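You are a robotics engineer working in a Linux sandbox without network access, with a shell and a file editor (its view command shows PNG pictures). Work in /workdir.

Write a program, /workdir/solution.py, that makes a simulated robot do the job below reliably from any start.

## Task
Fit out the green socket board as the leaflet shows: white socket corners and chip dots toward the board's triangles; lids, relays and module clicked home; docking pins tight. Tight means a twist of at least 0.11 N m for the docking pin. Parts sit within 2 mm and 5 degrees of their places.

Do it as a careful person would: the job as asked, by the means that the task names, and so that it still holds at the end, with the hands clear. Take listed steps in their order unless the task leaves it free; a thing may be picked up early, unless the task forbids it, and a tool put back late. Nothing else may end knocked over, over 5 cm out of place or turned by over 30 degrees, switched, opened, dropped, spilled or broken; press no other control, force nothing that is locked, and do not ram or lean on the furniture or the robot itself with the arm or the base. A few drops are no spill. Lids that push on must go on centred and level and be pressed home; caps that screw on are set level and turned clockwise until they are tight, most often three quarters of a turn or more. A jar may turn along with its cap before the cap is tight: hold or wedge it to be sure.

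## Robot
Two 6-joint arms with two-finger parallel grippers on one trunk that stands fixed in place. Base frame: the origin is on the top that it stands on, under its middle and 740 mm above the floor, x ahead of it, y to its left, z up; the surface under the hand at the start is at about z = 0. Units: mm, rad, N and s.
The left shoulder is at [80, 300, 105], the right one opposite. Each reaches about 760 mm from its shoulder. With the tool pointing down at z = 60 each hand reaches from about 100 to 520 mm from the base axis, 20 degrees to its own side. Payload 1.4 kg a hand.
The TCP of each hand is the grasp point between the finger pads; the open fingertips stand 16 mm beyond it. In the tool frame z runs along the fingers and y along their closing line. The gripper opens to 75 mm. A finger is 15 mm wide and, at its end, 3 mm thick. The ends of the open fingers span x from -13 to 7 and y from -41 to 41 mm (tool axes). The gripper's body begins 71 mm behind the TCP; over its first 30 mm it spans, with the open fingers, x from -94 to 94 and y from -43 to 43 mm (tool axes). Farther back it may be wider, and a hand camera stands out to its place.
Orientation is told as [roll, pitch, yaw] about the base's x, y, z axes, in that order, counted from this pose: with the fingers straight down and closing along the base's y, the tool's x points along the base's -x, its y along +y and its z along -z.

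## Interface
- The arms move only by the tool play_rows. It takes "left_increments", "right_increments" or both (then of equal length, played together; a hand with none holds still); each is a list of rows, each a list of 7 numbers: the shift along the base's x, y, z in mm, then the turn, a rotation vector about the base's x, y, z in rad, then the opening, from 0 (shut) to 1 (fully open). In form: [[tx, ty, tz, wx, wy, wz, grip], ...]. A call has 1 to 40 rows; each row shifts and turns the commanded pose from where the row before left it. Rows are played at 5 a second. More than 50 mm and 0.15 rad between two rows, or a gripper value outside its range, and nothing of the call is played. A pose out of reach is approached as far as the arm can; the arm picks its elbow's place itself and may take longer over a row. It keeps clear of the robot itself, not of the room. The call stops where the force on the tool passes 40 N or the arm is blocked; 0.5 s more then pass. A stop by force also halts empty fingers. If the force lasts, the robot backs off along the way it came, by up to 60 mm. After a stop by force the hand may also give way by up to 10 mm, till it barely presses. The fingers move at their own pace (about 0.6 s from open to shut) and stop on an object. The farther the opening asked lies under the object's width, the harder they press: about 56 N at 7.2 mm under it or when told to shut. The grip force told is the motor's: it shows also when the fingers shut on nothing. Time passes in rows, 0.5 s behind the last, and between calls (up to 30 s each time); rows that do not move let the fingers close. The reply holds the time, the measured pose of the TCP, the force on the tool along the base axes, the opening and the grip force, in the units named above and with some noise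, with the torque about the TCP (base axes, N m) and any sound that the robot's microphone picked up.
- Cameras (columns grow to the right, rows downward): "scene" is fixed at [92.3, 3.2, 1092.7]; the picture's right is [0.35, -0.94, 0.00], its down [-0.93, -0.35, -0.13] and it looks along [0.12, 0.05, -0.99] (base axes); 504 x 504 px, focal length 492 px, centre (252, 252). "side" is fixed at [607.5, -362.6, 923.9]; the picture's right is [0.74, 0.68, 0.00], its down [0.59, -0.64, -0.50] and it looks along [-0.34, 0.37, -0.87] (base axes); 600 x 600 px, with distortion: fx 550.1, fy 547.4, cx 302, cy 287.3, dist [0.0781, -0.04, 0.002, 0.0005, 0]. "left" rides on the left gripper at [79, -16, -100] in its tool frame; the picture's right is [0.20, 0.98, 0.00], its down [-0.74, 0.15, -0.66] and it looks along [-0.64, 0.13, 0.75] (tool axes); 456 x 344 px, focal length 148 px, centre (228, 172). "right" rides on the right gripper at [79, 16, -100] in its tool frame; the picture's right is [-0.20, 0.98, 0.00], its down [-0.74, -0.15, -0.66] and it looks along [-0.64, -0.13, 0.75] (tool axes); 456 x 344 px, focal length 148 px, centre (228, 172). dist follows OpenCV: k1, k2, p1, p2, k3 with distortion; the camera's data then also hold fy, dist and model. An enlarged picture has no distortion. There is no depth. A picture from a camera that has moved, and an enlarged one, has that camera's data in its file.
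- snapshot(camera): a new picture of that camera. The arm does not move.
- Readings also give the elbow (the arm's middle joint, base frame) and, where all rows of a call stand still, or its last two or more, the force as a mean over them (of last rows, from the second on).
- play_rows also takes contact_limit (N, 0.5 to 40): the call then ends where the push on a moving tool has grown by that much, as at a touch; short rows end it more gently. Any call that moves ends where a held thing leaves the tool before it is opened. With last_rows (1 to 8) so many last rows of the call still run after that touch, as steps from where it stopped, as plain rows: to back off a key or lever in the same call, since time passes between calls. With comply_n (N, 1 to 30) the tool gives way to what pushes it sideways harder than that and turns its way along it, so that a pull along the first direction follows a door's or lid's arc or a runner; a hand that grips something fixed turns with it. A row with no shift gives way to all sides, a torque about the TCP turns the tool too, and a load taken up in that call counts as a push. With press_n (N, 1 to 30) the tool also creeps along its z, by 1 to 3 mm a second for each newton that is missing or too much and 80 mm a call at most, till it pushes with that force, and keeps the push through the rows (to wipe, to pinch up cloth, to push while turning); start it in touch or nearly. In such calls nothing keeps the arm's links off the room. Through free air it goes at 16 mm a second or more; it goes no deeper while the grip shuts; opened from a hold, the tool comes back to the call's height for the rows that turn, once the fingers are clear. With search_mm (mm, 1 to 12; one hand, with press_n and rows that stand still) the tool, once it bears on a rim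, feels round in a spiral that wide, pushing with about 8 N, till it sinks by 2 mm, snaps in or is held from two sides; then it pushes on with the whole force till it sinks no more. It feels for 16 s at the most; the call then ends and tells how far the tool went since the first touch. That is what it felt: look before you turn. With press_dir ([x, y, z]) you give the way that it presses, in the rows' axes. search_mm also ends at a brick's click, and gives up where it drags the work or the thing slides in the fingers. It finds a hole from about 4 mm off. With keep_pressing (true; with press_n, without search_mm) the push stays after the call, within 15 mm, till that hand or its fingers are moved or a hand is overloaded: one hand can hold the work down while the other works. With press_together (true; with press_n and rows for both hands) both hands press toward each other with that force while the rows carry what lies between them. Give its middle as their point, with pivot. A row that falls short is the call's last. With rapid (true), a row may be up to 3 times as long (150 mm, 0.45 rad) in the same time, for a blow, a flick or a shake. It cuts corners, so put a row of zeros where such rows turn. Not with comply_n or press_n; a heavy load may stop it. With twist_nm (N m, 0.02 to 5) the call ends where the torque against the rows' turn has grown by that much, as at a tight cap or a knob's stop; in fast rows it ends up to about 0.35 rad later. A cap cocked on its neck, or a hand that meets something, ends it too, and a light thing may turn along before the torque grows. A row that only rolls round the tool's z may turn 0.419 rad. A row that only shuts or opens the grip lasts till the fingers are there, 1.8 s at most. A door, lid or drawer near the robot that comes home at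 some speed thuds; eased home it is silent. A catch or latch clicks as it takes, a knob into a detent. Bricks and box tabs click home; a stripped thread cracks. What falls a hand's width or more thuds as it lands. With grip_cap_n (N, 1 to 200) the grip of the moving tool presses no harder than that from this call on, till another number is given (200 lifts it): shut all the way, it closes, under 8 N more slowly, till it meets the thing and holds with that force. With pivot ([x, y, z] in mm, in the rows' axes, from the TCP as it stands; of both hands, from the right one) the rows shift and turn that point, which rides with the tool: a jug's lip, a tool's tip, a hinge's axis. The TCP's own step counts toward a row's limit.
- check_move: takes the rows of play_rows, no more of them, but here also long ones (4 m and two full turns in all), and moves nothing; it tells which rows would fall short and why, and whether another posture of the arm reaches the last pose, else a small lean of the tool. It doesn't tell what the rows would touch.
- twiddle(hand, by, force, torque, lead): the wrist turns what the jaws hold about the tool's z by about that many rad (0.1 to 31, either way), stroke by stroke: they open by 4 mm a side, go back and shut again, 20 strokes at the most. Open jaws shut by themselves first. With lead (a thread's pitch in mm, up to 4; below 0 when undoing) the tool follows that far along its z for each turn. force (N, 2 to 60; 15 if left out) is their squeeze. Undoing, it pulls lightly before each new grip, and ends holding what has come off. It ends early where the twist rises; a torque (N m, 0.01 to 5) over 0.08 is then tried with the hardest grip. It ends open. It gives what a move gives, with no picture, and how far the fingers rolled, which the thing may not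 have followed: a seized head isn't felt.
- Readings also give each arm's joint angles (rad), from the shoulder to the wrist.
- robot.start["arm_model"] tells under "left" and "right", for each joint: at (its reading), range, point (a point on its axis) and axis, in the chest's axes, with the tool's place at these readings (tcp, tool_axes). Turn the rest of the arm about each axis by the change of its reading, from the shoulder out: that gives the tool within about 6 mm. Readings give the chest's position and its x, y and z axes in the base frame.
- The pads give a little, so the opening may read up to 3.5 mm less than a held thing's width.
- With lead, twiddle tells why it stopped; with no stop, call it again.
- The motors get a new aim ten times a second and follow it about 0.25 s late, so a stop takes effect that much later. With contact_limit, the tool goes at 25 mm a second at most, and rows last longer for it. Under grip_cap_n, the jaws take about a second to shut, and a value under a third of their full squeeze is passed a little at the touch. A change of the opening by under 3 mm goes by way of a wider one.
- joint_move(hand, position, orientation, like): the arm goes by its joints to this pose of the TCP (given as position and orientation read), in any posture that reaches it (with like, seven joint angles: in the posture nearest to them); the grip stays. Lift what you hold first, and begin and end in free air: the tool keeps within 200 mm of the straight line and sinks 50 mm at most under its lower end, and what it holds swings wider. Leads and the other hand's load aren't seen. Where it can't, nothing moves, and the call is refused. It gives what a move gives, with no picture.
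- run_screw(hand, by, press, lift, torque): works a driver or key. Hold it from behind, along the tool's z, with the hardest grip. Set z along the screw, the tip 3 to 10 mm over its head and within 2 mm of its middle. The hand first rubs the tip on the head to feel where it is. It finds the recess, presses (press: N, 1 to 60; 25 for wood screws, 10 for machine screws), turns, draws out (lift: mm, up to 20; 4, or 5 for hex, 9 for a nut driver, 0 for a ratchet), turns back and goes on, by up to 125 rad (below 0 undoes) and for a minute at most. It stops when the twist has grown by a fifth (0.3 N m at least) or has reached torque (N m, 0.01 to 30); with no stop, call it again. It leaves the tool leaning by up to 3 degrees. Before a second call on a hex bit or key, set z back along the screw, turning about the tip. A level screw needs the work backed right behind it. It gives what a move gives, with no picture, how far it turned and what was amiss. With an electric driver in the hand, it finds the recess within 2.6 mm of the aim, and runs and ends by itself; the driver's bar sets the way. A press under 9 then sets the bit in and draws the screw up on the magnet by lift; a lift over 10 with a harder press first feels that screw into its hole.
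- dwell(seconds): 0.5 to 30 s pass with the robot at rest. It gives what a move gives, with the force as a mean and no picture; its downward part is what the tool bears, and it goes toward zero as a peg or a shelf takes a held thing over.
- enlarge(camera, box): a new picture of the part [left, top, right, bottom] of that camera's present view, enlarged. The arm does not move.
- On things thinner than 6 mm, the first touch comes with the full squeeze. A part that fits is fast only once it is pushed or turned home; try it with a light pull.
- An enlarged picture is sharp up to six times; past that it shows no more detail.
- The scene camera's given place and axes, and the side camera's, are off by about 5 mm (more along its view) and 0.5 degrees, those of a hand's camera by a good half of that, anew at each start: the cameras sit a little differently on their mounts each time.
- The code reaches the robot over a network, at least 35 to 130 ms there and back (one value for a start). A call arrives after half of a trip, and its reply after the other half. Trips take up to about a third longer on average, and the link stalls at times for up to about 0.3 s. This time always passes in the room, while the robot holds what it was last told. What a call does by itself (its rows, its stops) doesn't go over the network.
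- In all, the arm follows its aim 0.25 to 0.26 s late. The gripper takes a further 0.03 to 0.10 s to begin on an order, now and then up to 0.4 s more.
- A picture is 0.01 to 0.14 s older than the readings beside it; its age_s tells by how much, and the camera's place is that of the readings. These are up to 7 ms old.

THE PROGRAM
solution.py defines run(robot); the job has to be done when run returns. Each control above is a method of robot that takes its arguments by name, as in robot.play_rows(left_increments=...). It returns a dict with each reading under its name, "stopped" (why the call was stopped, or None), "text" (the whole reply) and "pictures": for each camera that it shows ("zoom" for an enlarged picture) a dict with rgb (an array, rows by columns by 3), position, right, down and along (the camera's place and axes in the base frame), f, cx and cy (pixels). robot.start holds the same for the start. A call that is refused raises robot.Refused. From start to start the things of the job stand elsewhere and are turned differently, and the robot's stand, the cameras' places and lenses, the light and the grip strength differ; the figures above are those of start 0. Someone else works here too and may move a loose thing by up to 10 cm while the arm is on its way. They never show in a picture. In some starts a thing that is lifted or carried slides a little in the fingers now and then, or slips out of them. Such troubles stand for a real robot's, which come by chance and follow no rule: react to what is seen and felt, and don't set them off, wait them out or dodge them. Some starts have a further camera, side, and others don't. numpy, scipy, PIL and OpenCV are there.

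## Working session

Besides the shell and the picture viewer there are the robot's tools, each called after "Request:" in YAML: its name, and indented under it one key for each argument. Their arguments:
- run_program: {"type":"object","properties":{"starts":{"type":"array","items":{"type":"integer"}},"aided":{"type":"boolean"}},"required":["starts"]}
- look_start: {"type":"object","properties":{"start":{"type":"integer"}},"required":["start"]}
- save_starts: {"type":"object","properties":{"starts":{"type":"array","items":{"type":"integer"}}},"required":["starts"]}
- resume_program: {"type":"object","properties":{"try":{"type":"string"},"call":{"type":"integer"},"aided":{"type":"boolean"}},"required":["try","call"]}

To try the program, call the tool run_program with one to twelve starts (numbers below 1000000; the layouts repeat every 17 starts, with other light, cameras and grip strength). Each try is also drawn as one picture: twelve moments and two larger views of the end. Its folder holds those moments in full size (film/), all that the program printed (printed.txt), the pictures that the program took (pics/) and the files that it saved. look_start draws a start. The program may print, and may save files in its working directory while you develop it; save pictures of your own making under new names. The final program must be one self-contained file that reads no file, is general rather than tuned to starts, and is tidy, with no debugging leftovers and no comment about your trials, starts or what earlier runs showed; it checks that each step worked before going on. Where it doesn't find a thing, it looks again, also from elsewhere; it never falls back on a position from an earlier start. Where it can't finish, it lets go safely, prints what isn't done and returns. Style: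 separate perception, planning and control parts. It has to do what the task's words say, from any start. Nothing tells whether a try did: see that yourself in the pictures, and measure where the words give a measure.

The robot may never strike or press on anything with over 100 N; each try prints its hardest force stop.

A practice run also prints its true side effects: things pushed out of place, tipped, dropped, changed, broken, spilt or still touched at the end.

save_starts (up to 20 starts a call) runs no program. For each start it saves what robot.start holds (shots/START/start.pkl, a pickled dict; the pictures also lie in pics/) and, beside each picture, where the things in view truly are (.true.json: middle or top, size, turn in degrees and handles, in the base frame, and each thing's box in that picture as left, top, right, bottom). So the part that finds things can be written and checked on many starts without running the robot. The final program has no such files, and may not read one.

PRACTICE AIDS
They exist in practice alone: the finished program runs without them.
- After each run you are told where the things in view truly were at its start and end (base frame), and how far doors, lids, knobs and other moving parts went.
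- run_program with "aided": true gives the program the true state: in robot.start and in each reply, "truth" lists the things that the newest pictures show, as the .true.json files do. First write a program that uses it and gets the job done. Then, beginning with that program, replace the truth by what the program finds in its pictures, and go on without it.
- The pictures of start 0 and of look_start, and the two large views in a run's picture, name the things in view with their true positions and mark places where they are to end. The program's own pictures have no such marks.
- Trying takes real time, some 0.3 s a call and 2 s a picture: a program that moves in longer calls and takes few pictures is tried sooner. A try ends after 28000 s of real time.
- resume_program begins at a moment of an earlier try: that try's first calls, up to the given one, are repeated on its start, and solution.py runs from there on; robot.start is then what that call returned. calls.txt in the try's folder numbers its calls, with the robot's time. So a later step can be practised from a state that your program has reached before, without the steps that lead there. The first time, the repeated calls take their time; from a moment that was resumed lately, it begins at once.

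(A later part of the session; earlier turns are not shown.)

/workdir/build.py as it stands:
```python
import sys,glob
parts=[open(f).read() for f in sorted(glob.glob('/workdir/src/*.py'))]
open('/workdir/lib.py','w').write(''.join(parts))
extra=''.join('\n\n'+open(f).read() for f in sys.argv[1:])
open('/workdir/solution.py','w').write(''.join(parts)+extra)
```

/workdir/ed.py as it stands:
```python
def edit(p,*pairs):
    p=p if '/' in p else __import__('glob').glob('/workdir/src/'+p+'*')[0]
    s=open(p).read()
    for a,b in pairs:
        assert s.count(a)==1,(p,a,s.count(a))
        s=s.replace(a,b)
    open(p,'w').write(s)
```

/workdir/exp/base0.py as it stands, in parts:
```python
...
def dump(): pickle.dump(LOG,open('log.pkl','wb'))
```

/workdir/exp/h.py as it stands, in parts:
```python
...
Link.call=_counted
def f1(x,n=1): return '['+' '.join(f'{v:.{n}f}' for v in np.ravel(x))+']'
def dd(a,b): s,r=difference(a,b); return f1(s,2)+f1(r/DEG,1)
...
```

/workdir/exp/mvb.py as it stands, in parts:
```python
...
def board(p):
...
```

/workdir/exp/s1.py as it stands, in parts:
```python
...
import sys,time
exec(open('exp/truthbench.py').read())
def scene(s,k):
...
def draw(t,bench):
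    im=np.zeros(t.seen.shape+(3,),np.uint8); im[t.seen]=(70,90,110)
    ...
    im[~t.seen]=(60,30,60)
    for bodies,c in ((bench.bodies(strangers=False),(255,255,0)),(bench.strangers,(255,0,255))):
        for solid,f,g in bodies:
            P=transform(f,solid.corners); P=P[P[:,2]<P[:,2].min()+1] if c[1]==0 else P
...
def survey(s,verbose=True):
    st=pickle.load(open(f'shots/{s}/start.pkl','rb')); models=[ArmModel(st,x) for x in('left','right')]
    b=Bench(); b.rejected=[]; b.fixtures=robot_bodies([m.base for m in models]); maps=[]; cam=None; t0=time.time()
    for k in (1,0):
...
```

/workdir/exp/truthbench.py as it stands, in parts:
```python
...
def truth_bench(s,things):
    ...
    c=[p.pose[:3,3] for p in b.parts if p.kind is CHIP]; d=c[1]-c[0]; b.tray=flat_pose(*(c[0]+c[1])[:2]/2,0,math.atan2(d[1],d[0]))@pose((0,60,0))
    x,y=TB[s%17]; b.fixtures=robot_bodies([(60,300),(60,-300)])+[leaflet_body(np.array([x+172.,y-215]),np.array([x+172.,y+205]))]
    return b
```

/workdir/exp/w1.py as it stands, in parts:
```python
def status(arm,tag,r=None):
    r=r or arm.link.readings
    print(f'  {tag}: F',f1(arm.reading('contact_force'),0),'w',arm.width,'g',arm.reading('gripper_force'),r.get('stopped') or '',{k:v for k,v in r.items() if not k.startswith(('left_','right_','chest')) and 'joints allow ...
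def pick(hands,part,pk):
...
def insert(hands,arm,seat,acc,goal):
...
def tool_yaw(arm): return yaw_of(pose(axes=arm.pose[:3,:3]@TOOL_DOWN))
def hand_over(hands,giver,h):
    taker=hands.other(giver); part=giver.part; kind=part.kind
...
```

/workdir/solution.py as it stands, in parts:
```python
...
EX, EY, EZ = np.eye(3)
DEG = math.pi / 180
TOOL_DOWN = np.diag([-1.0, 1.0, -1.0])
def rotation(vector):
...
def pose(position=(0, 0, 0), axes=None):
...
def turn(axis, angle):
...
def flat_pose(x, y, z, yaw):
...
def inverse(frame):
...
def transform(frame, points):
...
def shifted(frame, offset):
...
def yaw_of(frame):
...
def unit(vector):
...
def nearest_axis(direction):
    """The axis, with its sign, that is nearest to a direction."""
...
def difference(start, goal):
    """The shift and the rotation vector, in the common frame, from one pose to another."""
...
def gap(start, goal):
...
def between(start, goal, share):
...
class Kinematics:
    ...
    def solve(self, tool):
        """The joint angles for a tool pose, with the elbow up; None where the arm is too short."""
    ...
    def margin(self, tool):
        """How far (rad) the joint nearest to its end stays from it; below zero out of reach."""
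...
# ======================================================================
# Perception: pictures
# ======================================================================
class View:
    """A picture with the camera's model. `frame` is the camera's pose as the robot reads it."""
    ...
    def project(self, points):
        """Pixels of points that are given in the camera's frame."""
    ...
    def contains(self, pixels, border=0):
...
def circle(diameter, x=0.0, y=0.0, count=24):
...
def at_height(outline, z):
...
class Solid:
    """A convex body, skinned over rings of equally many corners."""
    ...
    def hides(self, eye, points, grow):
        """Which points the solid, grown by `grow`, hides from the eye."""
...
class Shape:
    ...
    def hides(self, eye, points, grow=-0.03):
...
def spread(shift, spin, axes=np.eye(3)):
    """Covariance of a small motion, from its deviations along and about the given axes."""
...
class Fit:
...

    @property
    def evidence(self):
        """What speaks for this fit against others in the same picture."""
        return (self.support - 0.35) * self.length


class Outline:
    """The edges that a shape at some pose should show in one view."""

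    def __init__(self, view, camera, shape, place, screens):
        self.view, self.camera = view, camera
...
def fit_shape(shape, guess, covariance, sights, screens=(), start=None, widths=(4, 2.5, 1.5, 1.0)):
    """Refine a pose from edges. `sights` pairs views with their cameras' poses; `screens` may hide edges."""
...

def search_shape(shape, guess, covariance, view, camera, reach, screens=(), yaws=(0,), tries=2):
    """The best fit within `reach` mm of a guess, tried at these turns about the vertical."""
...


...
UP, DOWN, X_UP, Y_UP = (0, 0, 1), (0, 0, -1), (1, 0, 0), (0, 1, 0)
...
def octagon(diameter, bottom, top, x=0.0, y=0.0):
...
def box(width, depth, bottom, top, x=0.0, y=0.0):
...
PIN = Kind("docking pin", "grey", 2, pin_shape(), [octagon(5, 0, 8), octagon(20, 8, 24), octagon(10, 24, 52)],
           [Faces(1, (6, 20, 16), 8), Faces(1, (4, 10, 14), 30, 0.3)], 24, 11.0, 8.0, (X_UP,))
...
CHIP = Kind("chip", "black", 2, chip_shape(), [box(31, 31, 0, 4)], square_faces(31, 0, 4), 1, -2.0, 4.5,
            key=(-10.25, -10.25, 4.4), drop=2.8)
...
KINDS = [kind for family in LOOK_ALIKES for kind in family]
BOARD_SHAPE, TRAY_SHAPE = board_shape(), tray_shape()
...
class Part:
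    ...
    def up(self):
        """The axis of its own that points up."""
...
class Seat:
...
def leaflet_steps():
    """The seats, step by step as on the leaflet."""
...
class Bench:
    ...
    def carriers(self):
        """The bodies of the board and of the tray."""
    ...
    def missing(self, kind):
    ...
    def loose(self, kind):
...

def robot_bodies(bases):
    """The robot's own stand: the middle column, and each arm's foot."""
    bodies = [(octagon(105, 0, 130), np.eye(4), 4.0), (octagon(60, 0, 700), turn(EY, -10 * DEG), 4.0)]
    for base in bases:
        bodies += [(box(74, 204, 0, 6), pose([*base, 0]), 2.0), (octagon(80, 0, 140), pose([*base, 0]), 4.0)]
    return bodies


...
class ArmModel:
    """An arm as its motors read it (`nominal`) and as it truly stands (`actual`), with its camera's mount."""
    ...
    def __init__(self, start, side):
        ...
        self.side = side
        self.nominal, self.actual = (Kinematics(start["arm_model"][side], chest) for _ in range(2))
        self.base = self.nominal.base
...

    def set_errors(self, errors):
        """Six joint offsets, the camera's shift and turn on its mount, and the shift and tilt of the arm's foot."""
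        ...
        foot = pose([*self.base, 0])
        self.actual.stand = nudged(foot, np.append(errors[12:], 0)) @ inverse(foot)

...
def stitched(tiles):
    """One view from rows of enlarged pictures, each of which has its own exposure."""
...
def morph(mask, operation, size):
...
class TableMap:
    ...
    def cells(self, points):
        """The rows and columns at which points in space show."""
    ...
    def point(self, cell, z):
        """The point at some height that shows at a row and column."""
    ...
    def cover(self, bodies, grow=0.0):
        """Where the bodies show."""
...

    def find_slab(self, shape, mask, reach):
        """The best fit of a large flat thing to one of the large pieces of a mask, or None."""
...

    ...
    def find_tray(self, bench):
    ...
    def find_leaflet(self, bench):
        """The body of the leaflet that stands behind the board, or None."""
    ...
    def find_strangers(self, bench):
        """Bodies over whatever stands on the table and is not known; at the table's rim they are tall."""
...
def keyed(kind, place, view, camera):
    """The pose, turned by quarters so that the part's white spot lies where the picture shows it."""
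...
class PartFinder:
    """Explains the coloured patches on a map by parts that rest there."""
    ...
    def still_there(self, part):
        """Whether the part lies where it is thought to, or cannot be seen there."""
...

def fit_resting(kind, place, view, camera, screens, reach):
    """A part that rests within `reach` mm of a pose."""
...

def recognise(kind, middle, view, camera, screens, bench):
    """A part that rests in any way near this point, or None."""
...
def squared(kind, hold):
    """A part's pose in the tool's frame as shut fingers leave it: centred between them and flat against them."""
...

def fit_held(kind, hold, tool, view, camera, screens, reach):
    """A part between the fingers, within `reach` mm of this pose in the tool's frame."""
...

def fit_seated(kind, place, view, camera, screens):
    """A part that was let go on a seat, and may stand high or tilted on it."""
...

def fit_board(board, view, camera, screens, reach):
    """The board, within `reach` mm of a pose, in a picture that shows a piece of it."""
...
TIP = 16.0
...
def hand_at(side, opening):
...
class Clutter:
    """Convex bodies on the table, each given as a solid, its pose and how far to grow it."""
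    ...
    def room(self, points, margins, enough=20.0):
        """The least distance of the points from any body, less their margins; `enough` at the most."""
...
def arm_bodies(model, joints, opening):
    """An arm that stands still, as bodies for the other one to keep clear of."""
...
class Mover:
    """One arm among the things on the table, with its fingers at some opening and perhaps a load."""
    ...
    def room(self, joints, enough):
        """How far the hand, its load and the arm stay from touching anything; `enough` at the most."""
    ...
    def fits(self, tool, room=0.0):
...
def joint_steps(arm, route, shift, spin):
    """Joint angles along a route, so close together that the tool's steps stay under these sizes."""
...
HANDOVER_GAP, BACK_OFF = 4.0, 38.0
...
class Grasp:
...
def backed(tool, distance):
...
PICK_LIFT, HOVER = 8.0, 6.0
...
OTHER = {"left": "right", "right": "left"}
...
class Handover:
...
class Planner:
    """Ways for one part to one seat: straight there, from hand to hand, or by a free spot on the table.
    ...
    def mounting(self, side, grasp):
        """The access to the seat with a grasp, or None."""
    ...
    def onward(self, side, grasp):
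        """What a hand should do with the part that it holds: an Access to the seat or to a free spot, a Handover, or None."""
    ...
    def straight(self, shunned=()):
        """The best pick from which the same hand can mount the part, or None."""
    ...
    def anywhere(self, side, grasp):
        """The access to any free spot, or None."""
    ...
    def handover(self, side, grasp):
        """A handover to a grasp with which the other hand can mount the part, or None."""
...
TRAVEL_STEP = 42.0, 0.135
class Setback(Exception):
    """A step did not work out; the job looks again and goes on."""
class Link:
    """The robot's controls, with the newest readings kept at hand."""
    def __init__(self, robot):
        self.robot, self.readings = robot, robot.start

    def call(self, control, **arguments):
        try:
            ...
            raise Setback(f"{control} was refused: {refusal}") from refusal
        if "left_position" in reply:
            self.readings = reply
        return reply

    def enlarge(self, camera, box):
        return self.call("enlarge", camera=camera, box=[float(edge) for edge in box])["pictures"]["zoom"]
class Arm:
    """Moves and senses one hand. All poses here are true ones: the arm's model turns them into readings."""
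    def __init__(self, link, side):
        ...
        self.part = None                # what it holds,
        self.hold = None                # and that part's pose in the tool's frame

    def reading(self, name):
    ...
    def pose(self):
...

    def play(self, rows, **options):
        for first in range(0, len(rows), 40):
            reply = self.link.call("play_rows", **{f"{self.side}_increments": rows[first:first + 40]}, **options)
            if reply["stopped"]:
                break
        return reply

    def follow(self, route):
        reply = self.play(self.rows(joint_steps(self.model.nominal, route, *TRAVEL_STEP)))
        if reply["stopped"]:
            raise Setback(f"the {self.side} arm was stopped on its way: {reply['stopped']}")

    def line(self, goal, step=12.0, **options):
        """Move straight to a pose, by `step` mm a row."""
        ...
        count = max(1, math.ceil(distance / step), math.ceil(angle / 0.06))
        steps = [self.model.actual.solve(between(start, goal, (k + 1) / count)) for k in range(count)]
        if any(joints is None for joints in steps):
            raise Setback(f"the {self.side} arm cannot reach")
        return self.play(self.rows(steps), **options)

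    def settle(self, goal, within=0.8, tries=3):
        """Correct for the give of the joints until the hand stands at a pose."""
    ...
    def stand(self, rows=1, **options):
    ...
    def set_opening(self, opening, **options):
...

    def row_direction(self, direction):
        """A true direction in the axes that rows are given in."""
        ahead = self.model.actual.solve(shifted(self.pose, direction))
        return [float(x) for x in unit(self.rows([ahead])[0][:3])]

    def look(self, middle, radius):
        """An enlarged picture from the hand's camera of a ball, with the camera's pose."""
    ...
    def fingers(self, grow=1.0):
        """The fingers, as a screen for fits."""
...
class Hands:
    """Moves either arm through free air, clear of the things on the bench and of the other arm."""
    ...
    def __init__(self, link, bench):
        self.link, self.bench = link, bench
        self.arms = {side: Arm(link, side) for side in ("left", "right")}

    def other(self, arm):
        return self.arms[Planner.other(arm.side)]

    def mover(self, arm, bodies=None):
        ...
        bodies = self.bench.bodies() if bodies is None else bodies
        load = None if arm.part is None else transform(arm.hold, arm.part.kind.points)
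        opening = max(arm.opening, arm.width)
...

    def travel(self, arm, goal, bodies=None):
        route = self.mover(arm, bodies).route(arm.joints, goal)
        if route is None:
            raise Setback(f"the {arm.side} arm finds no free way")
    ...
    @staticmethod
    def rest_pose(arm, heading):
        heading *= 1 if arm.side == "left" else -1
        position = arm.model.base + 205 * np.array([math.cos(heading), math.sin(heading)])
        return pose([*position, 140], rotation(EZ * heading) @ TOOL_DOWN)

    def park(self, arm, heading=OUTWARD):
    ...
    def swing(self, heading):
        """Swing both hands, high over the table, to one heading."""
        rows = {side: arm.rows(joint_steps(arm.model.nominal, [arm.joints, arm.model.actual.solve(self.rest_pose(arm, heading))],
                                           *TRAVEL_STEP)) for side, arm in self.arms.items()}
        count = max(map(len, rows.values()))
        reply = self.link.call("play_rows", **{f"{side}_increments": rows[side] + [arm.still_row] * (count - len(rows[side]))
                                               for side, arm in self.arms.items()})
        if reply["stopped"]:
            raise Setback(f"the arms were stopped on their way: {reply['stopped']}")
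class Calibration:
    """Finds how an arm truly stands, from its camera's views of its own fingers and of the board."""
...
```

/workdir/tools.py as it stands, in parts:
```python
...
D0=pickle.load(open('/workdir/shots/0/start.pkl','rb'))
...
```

View /tmp/s.png

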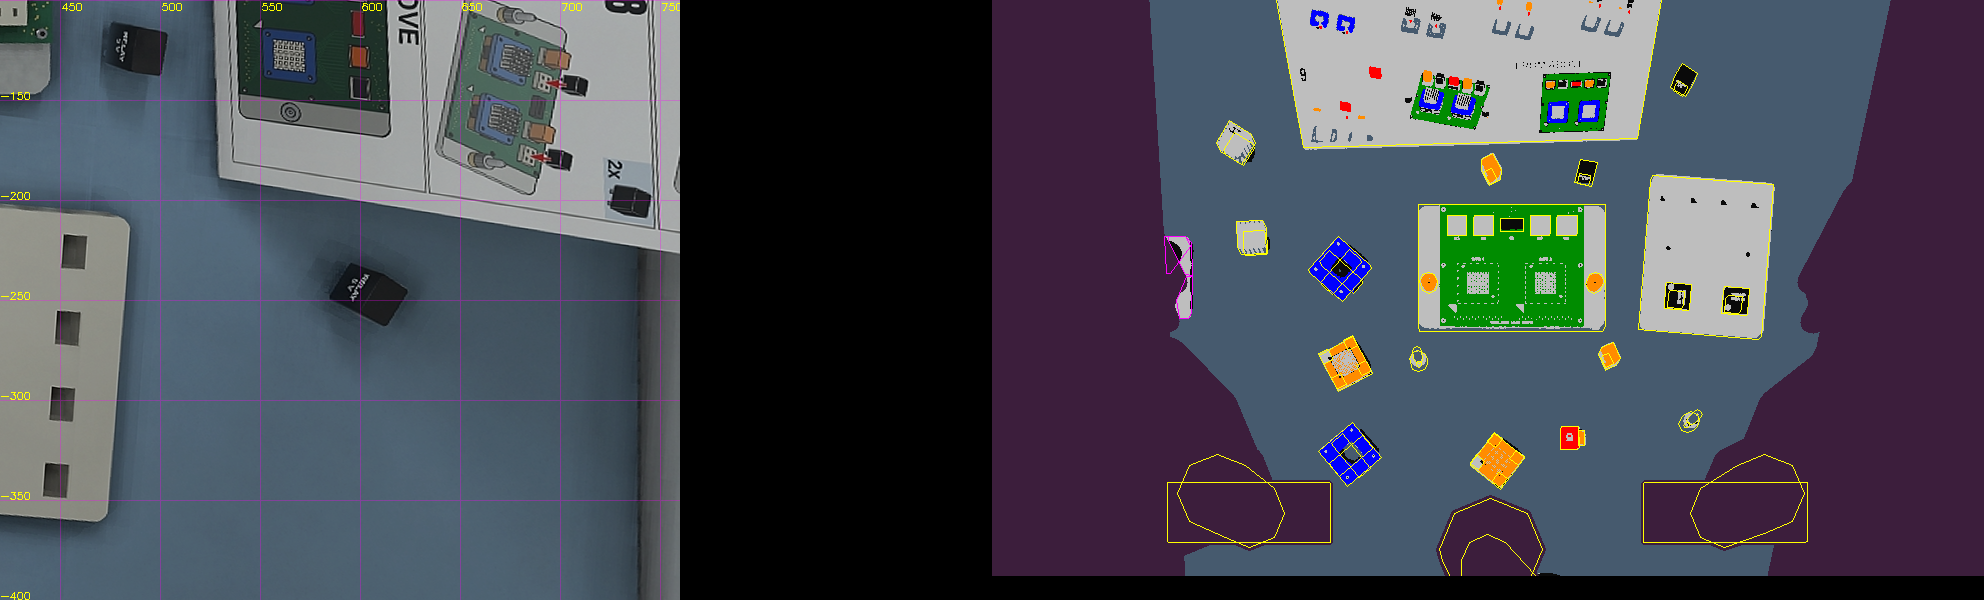

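```bash
cd /workdir && python3 - <<'E'
import sys; sys.path.insert(0,'/workdir')
from ed import edit
edit('70_',('''        self.robot, self.readings = robot, robot.start
''','''        self.robot, self.readings = robot, robot.start
        self.clicks = 0     # how many have been heard
'''),('''            self.readings = reply
        return reply
''','''            self.readings = reply
        self.clicks += any(sound in str(reply.get("heard")) for sound in ("snap", "click"))
        return reply
'''),('''    def play(self, rows, **options):
        for first in range(0, len(rows), 40):
            reply = self.link.call("play_rows", **{f"{self.side}_increments": rows[first:first + 40]}, **options)
            if reply["stopped"]:
                break
        return reply

    def follow(self, route):
        reply = self.play(self.rows(joint_steps(self.model.nominal, route, *TRAVEL_STEP)))
        if reply["stopped"]:
            raise Setback(f"the {self.side} arm was stopped on its way: {reply['stopped']}")
''','''    def play(self, rows, may_stop=False, **options):
        """Play rows; tells whether they ran to their end."""
        for first in range(0, len(rows), 40):
            stopped = self.link.call("play_rows", **{f"{self.side}_increments": rows[first:first + 40]}, **options)["stopped"]
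            if self.part is not None and self.width < self.grasp.width - 4.5:
                lost, self.part = self.part, None
                raise Setback(f"the {lost.kind.name} slipped out of the {self.side} hand")
            if stopped and not may_stop:
                raise Setback(f"the {self.side} arm was stopped: {stopped}")
            if stopped:
                return False
        return True

    def follow(self, route):
        self.play(self.rows(joint_steps(self.model.nominal, route, *TRAVEL_STEP)))

    def visit(self, tools, **options):
        """Move through poses, one to a row."""
        steps = [self.model.actual.solve(tool) for tool in tools]
        if any(joints is None for joints in steps):
            raise Setback(f"the {self.side} arm cannot reach")
        return self.play(self.rows(steps), **options)
'''),('''        steps = [self.model.actual.solve(between(start, goal, (k + 1) / count)) for k in range(count)]
        if any(joints is None for joints in steps):
            raise Setback(f"the {self.side} arm cannot reach")
        return self.play(self.rows(steps), **options)
''','''        return self.visit([between(start, goal, (k + 1) / count) for k in range(count)], **options)

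    def nudge(self, offset, step=3.0, **options):
        """Shift the commanded pose, whether or not the hand is free to follow."""
        return self.line(shifted(self.pose, offset), step, **options)
'''),('''    def row_direction(self, direction):
        """A true direction in the axes that rows are given in."""
        ahead = self.model.actual.solve(shifted(self.pose, direction))
        return [float(x) for x in unit(self.rows([ahead])[0][:3])]

''','''    def take(self, part, place, width):
        """Shut the fingers on a part at this pose; tells whether they hold it."""
        self.set_opening(0)
        if not -3.6 < self.width - width < 2.5:
            return False
        self.part, self.hold, self.grip_width = part, squared(part.kind, inverse(self.pose) @ place), width
        return True

    def let_go(self, opening):
        part, self.part = self.part, None
        self.set_opening(opening, may_stop=True)
        return part

'''),('''        self.hold = None                # and that part's pose in the tool's frame
''','''        self.hold = None                # that part's pose in the tool's frame,
        self.grip_width = None          # and its width between the fingers
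'''),('''    @property
    def still_row''','''    @property
    def grasp(self):
        return Grasp(inverse(self.hold), self.grip_width)

    @property
    def held_pose(self):
        return self.pose @ self.hold

    @property
    def still_row'''),('self.width < self.grasp.width - 4.5','self.width < self.grip_width - 4.5'))
edit('72_',('''        self.arms = {side: Arm(link, side) for side in ("left", "right")}
''','''        self.arms = {side: Arm(link, side) for side in OTHER}
        self.models = {side: arm.model for side, arm in self.arms.items()}
'''),('self.arms[Planner.other(arm.side)]','self.arms[OTHER[arm.side]]'),
('''    def travel(self, arm, goal, bodies=None):
        route = self.mover(arm, bodies).route(arm.joints, goal)
''','''    def rows_together(self, steps):
        """Rows that take the hands through these joint angles and end together."""
        rows = {side: self.arms[side].rows(joints) for side, joints in steps.items()}
        count = max(map(len, rows.values()))
        return {f"{side}_increments": [self.arms[side].still_row] * (count - len(rows[side])) + rows[side] for side in rows}

    def _passes(self, routes):
        """Whether the robot's own guard against meeting itself lets the hands take these routes."""
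        steps = {side: joint_steps(self.models[side].nominal, route, 110.0, 0.45) for side, route in routes.items()}
        try:
            reply = self.link.call("check_move", **self.rows_together(steps))
        except Setback:
            return True
        return not any(f"{side} hand would fall short" in reply for side in routes)

    def allows(self, tools):
        """Whether the robot lets the hands come down through these poses. It is asked only where they are near its body."""
        routes, near = {}, len(tools) > 1
        for side, poses in tools.items():
            arm, offset = self.arms[side], poses[0][:2, 3] - self.models[side].base
            heading = math.atan2(offset[1], offset[0]) * (1 if side == "left" else -1)
            via = self.rest_pose(arm, np.clip(heading, -45 * DEG, 45 * DEG), 240)
            routes[side] = [arm.joints] + [arm.model.actual.solve(tool) for tool in (via, *poses)]
            near |= any(min(math.dist(tool[:2, 3], arm.model.base), math.hypot(*tool[:2, 3])) < 210 for tool in poses)
        return not near or self._passes(routes)

    def travel(self, arm, goal, bodies=None):
        route = self.mover(arm, bodies).route(arm.joints, goal, lambda route: self._passes({arm.side: route}))
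'''),('''    def rest_pose(arm, heading):
        heading *= 1 if arm.side == "left" else -1
        position = arm.model.base + 205 * np.array([math.cos(heading), math.sin(heading)])
        return pose([*position, 140], rotation(EZ * heading) @ TOOL_DOWN)
''','''    def rest_pose(arm, heading, radius=205, height=140):
        """The hand pointing down, at a heading that counts outward from straight ahead."""
        heading *= 1 if arm.side == "left" else -1
        position = arm.model.base + radius * np.array([math.cos(heading), math.sin(heading)])
        return pose([*position, height], rotation(EZ * heading) @ TOOL_DOWN)
'''),('''        rows = {side: arm.rows(joint_steps(arm.model.nominal, [arm.joints, arm.model.actual.solve(self.rest_pose(arm, heading))],
                                           *TRAVEL_STEP)) for side, arm in self.arms.items()}
        count = max(map(len, rows.values()))
        reply = self.link.call("play_rows", **{f"{side}_increments": rows[side] + [arm.still_row] * (count - len(rows[side]))
                                               for side, arm in self.arms.items()})
''','''        steps = {side: joint_steps(arm.model.nominal, [arm.joints, arm.model.actual.solve(self.rest_pose(arm, heading))], *TRAVEL_STEP)
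                 for side, arm in self.arms.items()}
        reply = self.link.call("play_rows", **self.rows_together(steps))
'''),('''        load = None if arm.part is None''','''        if other.part is not None:
            bodies = bodies + [(solid, other.held_pose, 1.0) for solid in other.part.kind.hull]
        load = None if arm.part is None'''))
edit('38_',('''def robot_bodies(bases):
    """The robot's own stand: the middle column, and each arm's foot."""
    bodies = [(octagon(105, 0, 130), np.eye(4), 4.0), (octagon(60, 0, 700), turn(EY, -10 * DEG), 4.0)]
    for base in bases:
        bodies += [(box(74, 204, 0, 6), pose([*base, 0]), 2.0), (octagon(80, 0, 140), pose([*base, 0]), 4.0)]
''','''def robot_bodies(models):
    """The robot's own stand: the middle column, and each arm's foot."""
    middle = pose([*np.mean([model.foot[:2] - model.base for model in models], 0), 0])
    bodies = [(octagon(105, 0, 130), middle, 4.0), (octagon(60, 0, 700), middle @ turn(EY, -10 * DEG), 4.0)]
    for model in models:
        bodies += [(box(74, 204, 0, 6), pose(model.foot), 2.0), (octagon(80, 0, 140), pose(model.foot), 4.0)]
'''))
edit('40_',('''        self.actual.stand = nudged''','''        self.foot = np.append(self.base + errors[12:14], 0)
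        self.actual.stand = nudged'''))
edit('exp/s1.py',('robot_bodies([m.base for m in models])','robot_bodies(models)'))
edit('exp/truthbench.py',('robot_bodies([(60,300),(60,-300)])','robot_bodies([ArmModel(D0,x) for x in OTHER])'))
E
cat > src/74_survey.py <<'E'


# ======================================================================
# Control: looking over the bench
# ======================================================================

class Survey:
    """Keeps the record of the bench true to what the cameras show."""

    TILES = 3

    def __init__(self, hands):
        self.hands, self.link, self.bench = hands, hands.link, hands.bench
        self.wide = View(self.link.robot.start["pictures"]["scene"])
        self.camera = self.wide.frame
        self.first = None           # the map from before any part was moved
        self.hidden = []            # strangers that the parked arms hide
        self.blind_spots = None     # points of the table that the fixed camera does not see

    def _screens(self, looking=None):
        """The robot, as far as it can hide things; `looking` is the arm whose own camera is used."""
        bodies = list(self.bench.fixtures)
        for arm in self.hands.arms.values():
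            bodies += [(solid, frame, grow) for solid, frame, grow in arm_bodies(arm.model, arm.joints, arm.width)
                       if arm is not looking or solid.depth(transform(inverse(frame) @ arm.pose, arm.model.mount[:3, 3])) < -30]
        return bodies

    def _scene_map(self):
        width, height = self.wide.width / self.TILES, self.wide.height / self.TILES
        view = stitched([[self.link.enlarge("scene", [column * width, row * height, (column + 1) * width, (row + 1) * height])
                          for column in range(self.TILES)] for row in range(self.TILES)])
        return TableMap(view, self.camera, self._screens())

    def _inward_map(self):
        self.hands.swing(Hands.INWARD)
        table = self._scene_map()
        self.hands.swing(Hands.OUTWARD)
        return table

    def find_board(self):
        """Find the board, and level the fixed camera by it."""
        for heading in (Hands.OUTWARD, Hands.INWARD, Hands.OUTWARD * 1.3):
            self.hands.swing(heading)
            fit = self._scene_map().find_board()
            if fit is not None:
                self.bench.board = flat_pose(*fit.pose[:2, 3], 0, yaw_of(fit.pose))
                self.camera = self.bench.board @ inverse(fit.pose) @ self.camera
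                return self.hands.swing(Hands.OUTWARD)
        raise Setback("the board is not to be seen")

    def first_look(self):
        bench = self.bench
        bench.fixtures = robot_bodies(self.hands.models.values())
        tables = [self._scene_map(), self._inward_map()]
        bench.fixtures += list(filter(None, [table.find_leaflet(bench) for table in tables]))[:1]
        self._set_tray([table.find_tray(bench) for table in tables])
        spare = discover([PartFinder(table, bench) for table in tables], bench)
        self.first = tables[0]
        self.hidden = [body for body in tables[1].find_strangers(bench) if not self.first.shows(body[0].corners.mean(0)[None])[0]]
        self.hidden += [(solid, part.pose, 1.0) for part in spare for solid in part.kind.hull]
        self._set_strangers(self.first)
        spots = self._spots()
        self.blind_spots = spots[~np.any([table.shows(spots, 14) for table in tables], 0)]
        self._search(self.blind_spots, KINDS)

    def _set_tray(self, fits):
        best = max(filter(None, fits), key=lambda fit: fit.evidence, default=None)
        if best is not None:
            self.bench.tray = flat_pose(*best.pose[:2, 3], 0, yaw_of(best.pose))

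    def _set_strangers(self, table=None):
        """Note what else stands on the table; what has turned out to be a part is no stranger."""
        def strange(body):
            middle = transform(body[1], body[0].corners.mean(0))
            return all(math.dist(middle[:2], part.middle[:2]) > part.kind.radius + 8 for part in self.bench.parts)

        self.hidden = list(filter(strange, self.hidden))
        self.bench.strangers = table.find_strangers(self.bench) + self.hidden if table else list(filter(strange, self.bench.strangers))

    def _follow_carriers(self, table):
        """Notice where the board or the tray has been shifted."""
        bench = self.bench
        fit = table.track(BOARD_SHAPE, bench.board, bench.screens())
        fit = fit if fit.support > 0.45 else table.find_board(bench.screens()) or fit
        if fit.support > 0.45 and (gap(fit.pose, bench.board) > np.array([1.5, 0.8 * DEG])).any():
            bench.move_board(flat_pose(*fit.pose[:2, 3], 0, yaw_of(fit.pose)))
        if bench.tray is None or table.track(TRAY_SHAPE, bench.tray, bench.screens()).evidence < 0:
            self._set_tray([table.find_tray(bench)])

    def _review(self, table):
        """Forget the parts that have gone from their places, and find those that are missing."""
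        finder = PartFinder(table, self.bench, self.first)
        for part in list(self.bench.parts):
            if not part.mounted and not finder.still_there(part):
                self.bench.parts.remove(part)
        discover([finder], self.bench)

    def refresh(self):
        for arm in self.hands.arms.values():
            self.hands.park(arm)
        table = self._scene_map()
        self._follow_carriers(table)
        self._review(table)
        self._set_strangers(table)

    def find(self, kind):
        """Look for a part of this kind from more and more places, until one is found."""
        def again():
            self.bench.phantoms.clear()
            self.refresh()

        for look in (lambda: self._review(self._inward_map()), lambda: self._search(self.blind_spots, [kind]), again,
                     lambda: self._search(self._spots(), [kind])):
            if not self.bench.loose(kind):
                look()
        self._set_strangers()

    def _spots(self):
        """Points all over the table at which a part could lie."""
        spots = at_height(list(itertools.product(range(40, 630, 20), range(-480, 481, 20))), 12)
        fixtures = Clutter(self.bench.fixtures)
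        return np.array([spot for spot in spots if within_reach(*spot[:2]) and fixtures.room(spot[None], 8) > 0])

    def _search(self, spots, kinds):
        """Look at these points with the hands' cameras, for as long as parts of these kinds are missing."""
        while len(spots) and any(self.bench.missing(kind) > 0 for kind in kinds):
            near = np.linalg.norm(spots[:, None] - spots, axis=2) < 75
            densest = (near.sum(1) / (150 + np.linalg.norm(spots[:, :2] - [250, 0], axis=1))).argmax()
            table = self._look_at(spots[densest])
            done = near[densest] if table is None else table.shows(spots, 14) | (np.linalg.norm(spots - spots[densest], axis=1) < 25)
            spots = spots[~done]
            if table is not None:
                discover([PartFinder(table, self.bench)], self.bench)
                self._set_strangers()

    def _look_at(self, target):
        """A map from a hand's camera of the table round a point; None where no hand can see it."""
        for arm, tool in viewpoints(self.hands, target):
            try:
                self.hands.park(self.hands.other(arm))
                self.hands.travel(arm, tool)
            except Setback:
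                continue
            arm.stand()
            view, camera = arm.look(target, 95)
            return TableMap(view, camera, self._screens(arm))
        return None


def viewpoints(hands, target):
    """Arms and their poses, the best first, from which a hand's camera shows the table round a point."""
    options, probes = [], at_height(circle(50, *target[:2], 8), target[2])
    for arm, radius, heading, roll in itertools.product(hands.arms.values(), (210, 290, 370), range(-60, 31, 15), range(-100, 101, 50)):
        tool = hands.rest_pose(arm, heading * DEG, radius, 150) @ turn(EZ, roll * DEG)
        camera, wide = tool @ arm.model.mount, arm.model.wide
        local = transform(inverse(camera), target)
        if local[2] > 0 and wide.contains(wide.project(local), 30) and np.linalg.norm(local) < 480:
            bodies = hands.bench.fixtures + [(solid, tool, 6.0) for solid in hand_at(arm.side, arm.width).solids[:-2]]
            hidden = np.any([solid.hides(*(transform(inverse(frame), points) for points in (camera[:3, 3], probes)), grow)
                             for solid, frame, grow in bodies], 0)
            options.append((np.linalg.norm(local) ** 2 / local[2] + 900 * hidden.mean(), arm, tool))
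    for cost, arm, tool in sorted(options, key=lambda option: option[0])[:12]:
        if cost < 1000 and hands.mover(arm).fits(tool, 15):
            yield arm, tool
E
python3 - <<'E'
import sys; sys.path.insert(0,'/workdir')
from ed import edit
edit('45_',('''(x > 10) & (np.abs(y) < 520) & (np.hypot(x - 60, np.abs(y) - 280) < 600)''','within_reach(x, y)'),
('''class TableMap:''','''def within_reach(x, y):
    return (x > 10) & (np.abs(y) < 520) & (np.hypot(x - 60, np.abs(y) - 280) < 600)


class TableMap:'''),
('''    def changed_since(''','''    def shows(self, points, border=0.0):
        """Which of the points show, with this much room round them."""
        seen = morph(self.seen, cv2.MORPH_ERODE, 1 + 2 * round(border / self.PIXEL))
        return ndimage.map_coordinates(seen, self.cells(points).T, order=0)

    def changed_since('''),
('''    def find_slab(self, shape, mask, reach):''','''    def track(self, shape, place, screens):
        """The fit of a large flat thing that should lie at this pose."""
        doubt = spread([4, 4, 1], [0.1 * DEG, 0.1 * DEG, 2 * DEG])
        return fit_shape(shape, place, doubt, [(self.view, self.camera)], self.screens + screens)

    def find_slab(self, shape, mask, reach, screens=()):'''),('reach, self.screens, tries=1)','reach, [*self.screens, *screens], tries=1)'),
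('''    def find_board(self):
        return self.find_slab(BOARD_SHAPE, self.paints["green"], 40)''','''    def find_board(self, screens=()):
        return self.find_slab(BOARD_SHAPE, self.paints["green"] | self.cover(screens[:0]), 40, screens)'''.replace(' | self.cover(screens[:0])','')))
edit('38_',('''    def pedestals(self):''','''    def move_board(self, board):
        for part in self.parts:
            if part.mounted:
                part.pose = board @ inverse(self.board) @ part.pose
        self.board = board

    def pedestals(self):'''))
E
cat > src/76_skills.py <<'E'


# ======================================================================
# Control: handling parts
# ======================================================================

class Handling:
    """Takes parts up, sets them down and passes them from hand to hand."""

    SEEN = 0.42     # the least support of a fit that is believed

    def __init__(self, hands):
        self.hands, self.bench = hands, hands.bench

    def _sight_resting(self, arm, part, place):
        """The pose of a part that should rest at `place`, as a close-up shows it; None if it is not there."""
        kind, bench = part.kind, self.bench
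        view, camera = arm.look(part.middle, kind.radius + 22)
        screens = [arm.fingers()] + [(solid, frame, -0.5) for solid, frame, _ in bench.fixtures + bench.carriers()]
        rest = replace(bench, parts=[other for other in bench.parts if other is not part])
        fit = fit_resting(kind, place, view, camera, screens + rest.screens(), 10)
        if kind.sides or fit.support < 0.55:
            other = recognise(kind, part.middle, view, camera, screens, rest)
            if other is not None and other.evidence > fit.evidence + 0.06 * fit.length:
                fit = other
        return keyed(kind, fit.pose, view, camera) if fit.support > self.SEEN else None

    def _sight_held(self, arm, reach):
        kind = arm.part.kind
        view, camera = arm.look(transform(arm.held_pose, kind.middle), kind.radius + 10)
        fit = fit_held(kind, arm.hold, arm.pose, view, camera, [arm.fingers()], reach)
        if fit.support > 0.35:
            arm.hold = inverse(arm.pose) @ fit.pose
        return fit.support > 0.35

    def check_hold(self, arm):
        if not self._sight_held(arm, 5) and not self._sight_held(arm, 12):
            raise Setback(f"the {arm.part.kind.name} does not sit between the fingers as it should")

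    def pick(self, part, access):
        """Take a part up; returns the arm, or None if the part turns out to lie otherwise than the plan has it."""
        arm, place = self.hands.arms[access.side], access.place
        self.hands.park(self.hands.other(arm))
        arm.opening = access.opening
        self.hands.travel(arm, access.clear)
        for _ in range(2):
            arm.stand()
            seen = self._sight_resting(arm, part, place)
            if seen is None:
                self.bench.parts.remove(part)
                self.bench.phantoms.append(part)
                raise Setback(f"the {part.kind.name} is not where it was")
            seen = nearest_alike(part.kind, seen, place)
            if (gap(seen, access.place) > np.array([8, 9 * DEG])).any():
                part.pose, part.doubt = seen, 2.0
                return None
            fix, miss, place = seen @ inverse(access.place), gap(arm.pose, seen @ inverse(access.place) @ access.clear)[0], seen
            if miss < 0.5 * (access.opening - access.grasp.width) - 1:
                break
            arm.line(fix @ access.clear)
        arm.line(fix @ access.lifted, 8)
        arm.settle(fix @ access.lifted)
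        arm.line(fix @ access.tool, 4)
        arm.settle(fix @ access.tool, tries=2)
        if gap(arm.pose, fix @ access.tool)[0] > 3 or not arm.take(part, place, access.grasp.width):
            arm.let_go(access.opening)
            arm.line(fix @ access.clear, 6)
            raise Setback(f"the {arm.side} hand did not get hold of the {part.kind.name}")
        self.bench.parts.remove(part)
        arm.line(fix @ access.lifted, 4)
        arm.line(fix @ access.clear)
        self.check_hold(arm)
        return arm

    def set_down(self, arm, access):
        self.hands.travel(arm, access.clear)
        self.check_hold(arm)
        tool = access.place @ inverse(arm.hold)
        arm.line(shifted(tool, EZ * 5))
        arm.settle(shifted(tool, EZ * 5))
        arm.line(shifted(tool, -EZ), 2, may_stop=True)
        part = arm.let_go(access.opening)
        part.pose, part.doubt = access.place, 2.0
        self.bench.parts.append(part)
        self.leave(arm, access)

    @staticmethod
    def leave(arm, access):
        """Draw the open hand back from a part, the way that it came."""
        start = arm.pose
        arm.line(shifted(start, access.lifted[:3, 3] - access.tool[:3, 3]), 5)
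        arm.line(shifted(start, access.clear[:3, 3] - access.tool[:3, 3]))

    def hand_over(self, giver, handover):
        """Pass the held part to the other hand; returns that arm."""
        taker, part, grasp = self.hands.other(giver), giver.part, handover.grasp
        self.hands.park(taker)
        self.hands.travel(giver, handover.place @ inverse(giver.hold))
        self.check_hold(giver)
        giver.settle(handover.place @ inverse(giver.hold))
        place, taker.opening = giver.held_pose, grasp.width + 2 * HANDOVER_GAP
        self.hands.travel(taker, backed(place @ grasp.tool, BACK_OFF))
        taker.stand()
        for distance in (24, 16, 0):
            view, camera = taker.look(transform(place, part.kind.middle), part.kind.radius + 15)
            fit = search_shape(part.kind.shape, place, spread(2.5, 1 * DEG), view, camera, 8, [taker.fingers(), giver.fingers()])
            if fit.support < 0.35:
                break
            place = fit.pose
            taker.line(backed(place @ grasp.tool, distance), 4)
            taker.settle(backed(place @ grasp.tool, distance))
        if fit.support < 0.35 or not taker.take(part, place, grasp.width):
            self.draw_back(taker, grasp.width)
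            raise Setback(f"the {taker.side} hand could not take over the {part.kind.name}")
        self.draw_back(giver, giver.grip_width)
        self.check_hold(taker)
        self.hands.park(giver)
        return taker

    @staticmethod
    def draw_back(arm, width):
        arm.let_go(width + 2 * HANDOVER_GAP)
        arm.line(backed(arm.pose, BACK_OFF), 6)


class Mounting:
    """Puts a held part into its seat, guided by close-ups that show both the part and the board."""

    AIMS = [(0, 0), (0, 0), (0.9, 0), (-0.9, 0), (0, 0.9), (0, -0.9)]   # along and across the line of sight

    def __init__(self, hands):
        self.hands, self.bench = hands, hands.bench

    def sight_board(self, arm, view, camera, screens, reach):
        """What carries the board, as recorded, to where this hand's picture shows it."""
        fit = fit_board(self.bench.board, view, camera, [arm.fingers(), *screens, *self.bench.screens()], reach)
        if fit.support < 0.4 and reach < 10:
            return self.sight_board(arm, view, camera, screens, 10)
        if fit.support < 0.4:
            raise Setback("the board is not where it was")
        return fit.pose @ inverse(self.bench.board)

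    def _mounted_screens(self, fix, without=()):
        return [(BOARD_SHAPE, fix @ self.bench.board, -0.5)] + [(shape, fix @ place, -0.5) for shape, place, _ in self.bench.screens(without)]

    def _measure(self, arm, place, reach=0):
        """Update the hold, and tell where the seat truly is."""
        kind = arm.part.kind
        view, camera = arm.look((transform(arm.held_pose, kind.middle) + place[:3, 3]) / 2, kind.radius + 22)
        screens = [arm.fingers(), *self._mounted_screens(np.eye(4))]
        fit = fit_held(kind, arm.hold, arm.pose, view, camera, screens, reach)
        if fit.support < 0.45:
            fit = max(fit, fit_held(kind, arm.hold, arm.pose, view, camera, screens, 8), key=lambda fit: fit.support)
        if fit.support < 0.3:
            raise Setback(f"the {kind.name} does not sit between the fingers as it should")
        arm.hold = inverse(arm.pose) @ fit.pose
        return self.sight_board(arm, view, camera, [(kind.screen, fit.pose, 0.7)], reach) @ place

    def _align(self, arm, place, aim):
        """Bring the part down to just over its seat's mouth; returns the pose that it is to go into."""
        sight = unit((place[:3, 3] - (arm.pose @ arm.model.mount)[:3, 3]) * [1, 1, 0])
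        offset = aim[0] * sight + aim[1] * np.cross(EZ, sight)
        for number, height in enumerate((4.0, 2.8, 2.2, 2.0, 2.0, 2.0, 2.0)):
            goal = shifted(self._measure(arm, place, 0 if number else 5), offset)
            shift, spin = difference(arm.held_pose, shifted(goal, EZ * arm.part.kind.plug))
            if number and np.hypot(*shift[:2]) < 0.2 + 0.06 * number and np.linalg.norm(spin) < 0.8 * DEG and -3.5 < shift[2] < 0:
                break
            arm.line(shifted(goal, EZ * (arm.part.kind.plug + height)) @ inverse(arm.hold), 3)
        return goal

    def _height(self, arm, place):
        goal = self._measure(arm, place)
        return arm.held_pose[2, 3] - goal[2, 3]

    def _insert(self, arm, seat, place, goal):
        """Lower the part into its seat and press it home; tells whether it went in, and lifts it off again if not."""
        kind, link = seat.kind, self.hands.link
        clicks, depth = link.clicks, kind.plug - 0.5 - (PIN_ENTRY - 1.5 if kind is PIN else 0)
        arm.line(shifted(goal, EZ * (kind.plug - 0.5)) @ inverse(arm.hold), 1.5, may_stop=True)
        moved = arm.nudge(-EZ * (depth + 0.7), 1.5, may_stop=True)
        height, pressed = self._height(arm, place), 0.7
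        inside = height < kind.plug - (0.8 if kind is PIN else 1.6 if kind is CHIP else 2.5)
        while moved and inside and pressed < 13 and (link.clicks == clicks if seat.clicks else kind is not PIN and pressed < 3):
            moved = arm.nudge(-EZ * 3, 1.5, may_stop=True) and arm.stand(may_stop=True)
            pressed += 3
        if link.clicks > clicks if seat.clicks else inside:
            if moved and pressed > 1:
                arm.nudge(EZ * (pressed - 0.7), may_stop=True)
            return True
        arm.nudge(EZ * (depth + pressed + 3 if moved else 4), may_stop=True)
        arm.line(shifted(goal, EZ * (kind.plug + HOVER)) @ inverse(arm.hold), 3)
        return False

    def _sight_seated(self, arm, kind, place):
        """The fit of a part on its seat, and the seat's pose, in a close-up."""
        view, camera = arm.look(transform(place, kind.middle), kind.radius + 22)
        fix = self.sight_board(arm, view, camera, [(kind.screen, shifted(place, EZ * 2), 2.5)], 4)
        return fit_seated(kind, fix @ place, view, camera, [arm.fingers(), *self._mounted_screens(fix)]), fix @ place

    def mount(self, arm, seat, access):
        kind = seat.kind
        place = shifted(access.place, -EZ * kind.drop)
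        self.hands.travel(arm, access.clear)
        arm.line(access.lifted, 8)
        arm.stand()
        if not any(self._insert(arm, seat, place, self._align(arm, place, aim)) for aim in self.AIMS):
            arm.line(access.clear)
            raise Setback(f"the {seat.name} does not go in")
        if kind is PIN:
            return Screwing(self, arm, seat, place).run()
        part = arm.let_go(access.opening)
        try:
            Handling.leave(arm, access)
            if not seat.clicks:
                arm.stand()
                fit, goal = self._sight_seated(arm, kind, place)
                if fit.support < 0.35 or (gap(fit.pose, goal) > np.array([2.2, 4 * DEG])).any():
                    part.pose = place @ inverse(goal) @ fit.pose
                    raise Setback(f"the {seat.name} does not sit in its place")
            self.bench.fill(seat, part, place)
        finally:
            self.bench.parts.append(part)
E
cat > src/78_screwing.py <<'E'


class Screwing:
    """Turns a docking pin, which the hand has just set into its bush, down its thread until it is tight."""

    GRIP, TWIST = 35.0, 0.22    # N and N m: the fingers slip at well over this twist, and well under what strips the thread
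    OPENING, STEP, PITCH = 30.0, 0.13, 1.0
    STROKES = 24

    def __init__(self, mounting, arm, seat, place):
        self.mounting, self.hands, self.bench = mounting, mounting.hands, mounting.bench
        self.arm, self.seat, self.place = arm, seat, place
        self.clutter = Clutter(self.bench.bodies())

    def _arc(self, arm, tool, axis, direction):
        """The poses through which the tool can turn about the pin, until something is in the way."""
        mover, poses = Mover(arm.model, self.clutter, self.OPENING), []
        for angle in np.arange(1, 48) * self.STEP * direction:
            turned = pose(axis) @ turn(EZ, angle) @ pose(-axis) @ tool
            if not mover.fits(turned, -1.0) or arm.model.actual.margin(turned) < 0.12:
                break
            poses.append(turned)
        return poses

    def _grip_pose(self, arm, goal, height):
        """The upright tool round the pin's collar, at the present roll."""
        yaw = yaw_of(pose(axes=arm.pose[:3, :3] @ TOOL_DOWN))
        return pose(goal[:3, 3] + EZ * (height + PIN.floor + 0.5 + TIP), rotation(EZ * yaw) @ TOOL_DOWN)

    def _stroke(self, arm, tool, axis):
        """Turn clockwise as far as the hand can go; tells the angle, and whether the twist stopped it."""
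        arc = self._arc(arm, tool, axis, -1)
        sink = np.linspace(0.6, 0.6 + len(arc) * self.STEP * self.PITCH / (2 * math.pi), len(arc))
        before = arm.pose
        free = not arc or arm.visit([shifted(pose_, -EZ * z) for pose_, z in zip(arc, sink)], may_stop=True, twist_nm=self.TWIST)
        return -yaw_of(arm.pose @ inverse(before)) % (2 * math.pi), not free

    def _sight(self, arm, height):
        """The seat's true pose, and how high over it the pin stands."""
        view, camera = arm.look(self.place[:3, 3] + EZ * 25, 50)
        fix = self.mounting.sight_board(arm, view, camera, [(PIN.screen, shifted(self.place, EZ * height), 2.0)], 4)
        goal = fix @ self.place
        fit = search_shape(PIN.shape, shifted(goal, EZ * height), spread([0.4, 0.4, 2], [3 * DEG, 3 * DEG, 0.1 * DEG]),
                           view, camera, 3, [arm.fingers(), (BOARD_SHAPE, fix @ self.bench.board, -0.3)])
        if fit.support < 0.4 or fit.pose[2, 2] < math.cos(8 * DEG):
            raise Setback(f"the {self.seat.name} does not stand in its bush")
        return goal, fit.pose[2, 3] - goal[2, 3]

    def _tighten(self, arm):
        height, stops = PIN_ENTRY, 0
        for _ in range(self.STROKES):
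            goal, height = self._sight(arm, height)
            if stops >= 2 and height < 1.2:
                return True
            tool = self._grip_pose(arm, goal, max(height, 0))
            arc = [tool] + self._arc(arm, tool, goal[:3, 3], 1)
            arm.line(tool, 4)
            arm.visit(arc)
            arm.settle(arc[-1])
            arm.set_opening(0, grip_cap_n=self.GRIP)
            if abs(arm.width - 19) > 2.5:
                raise Setback(f"the {arm.side} hand did not get hold of the {self.seat.name}")
            angle, stopped = self._stroke(arm, arc[-1], goal[:3, 3])
            stops = stops + 1 if stopped and (not stops or angle < 1.6) else int(stopped)
            arm.set_opening(self.OPENING, may_stop=True)
        return False

    def run(self):
        arm = self.arm
        try:
            self._stroke(arm, arm.pose, arm.held_pose[:3, 3])
            part = arm.let_go(self.OPENING)
            if not self._tighten(arm):
                raise Setback(f"the {self.seat.name} does not get tight")
            self.bench.fill(self.seat, part, self.place)
            self.bench.parts.append(part)
        finally:
            arm.part = None
            arm.set_opening(self.OPENING, may_stop=True, grip_cap_n=200)
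            arm.nudge(EZ * 55, 10)
E
cat > src/80_job.py <<'E'


# ======================================================================
# The job
# ======================================================================

class Job:
    """Works through the leaflet. After any setback it frees the hands, looks again and plans anew."""

    TRIES = 12      # for each step of the leaflet

    def __init__(self, robot):
        self.bench = Bench()
        self.hands = Hands(Link(robot), self.bench)
        self.survey, self.handling, self.mounting = Survey(self.hands), Handling(self.hands), Mounting(self.hands)
        self.steps = leaflet_steps()
        self.shunned = set()    # hands and grasps that have failed in this step

    def planner(self, part, seat, slack=0.0, strangers=True):
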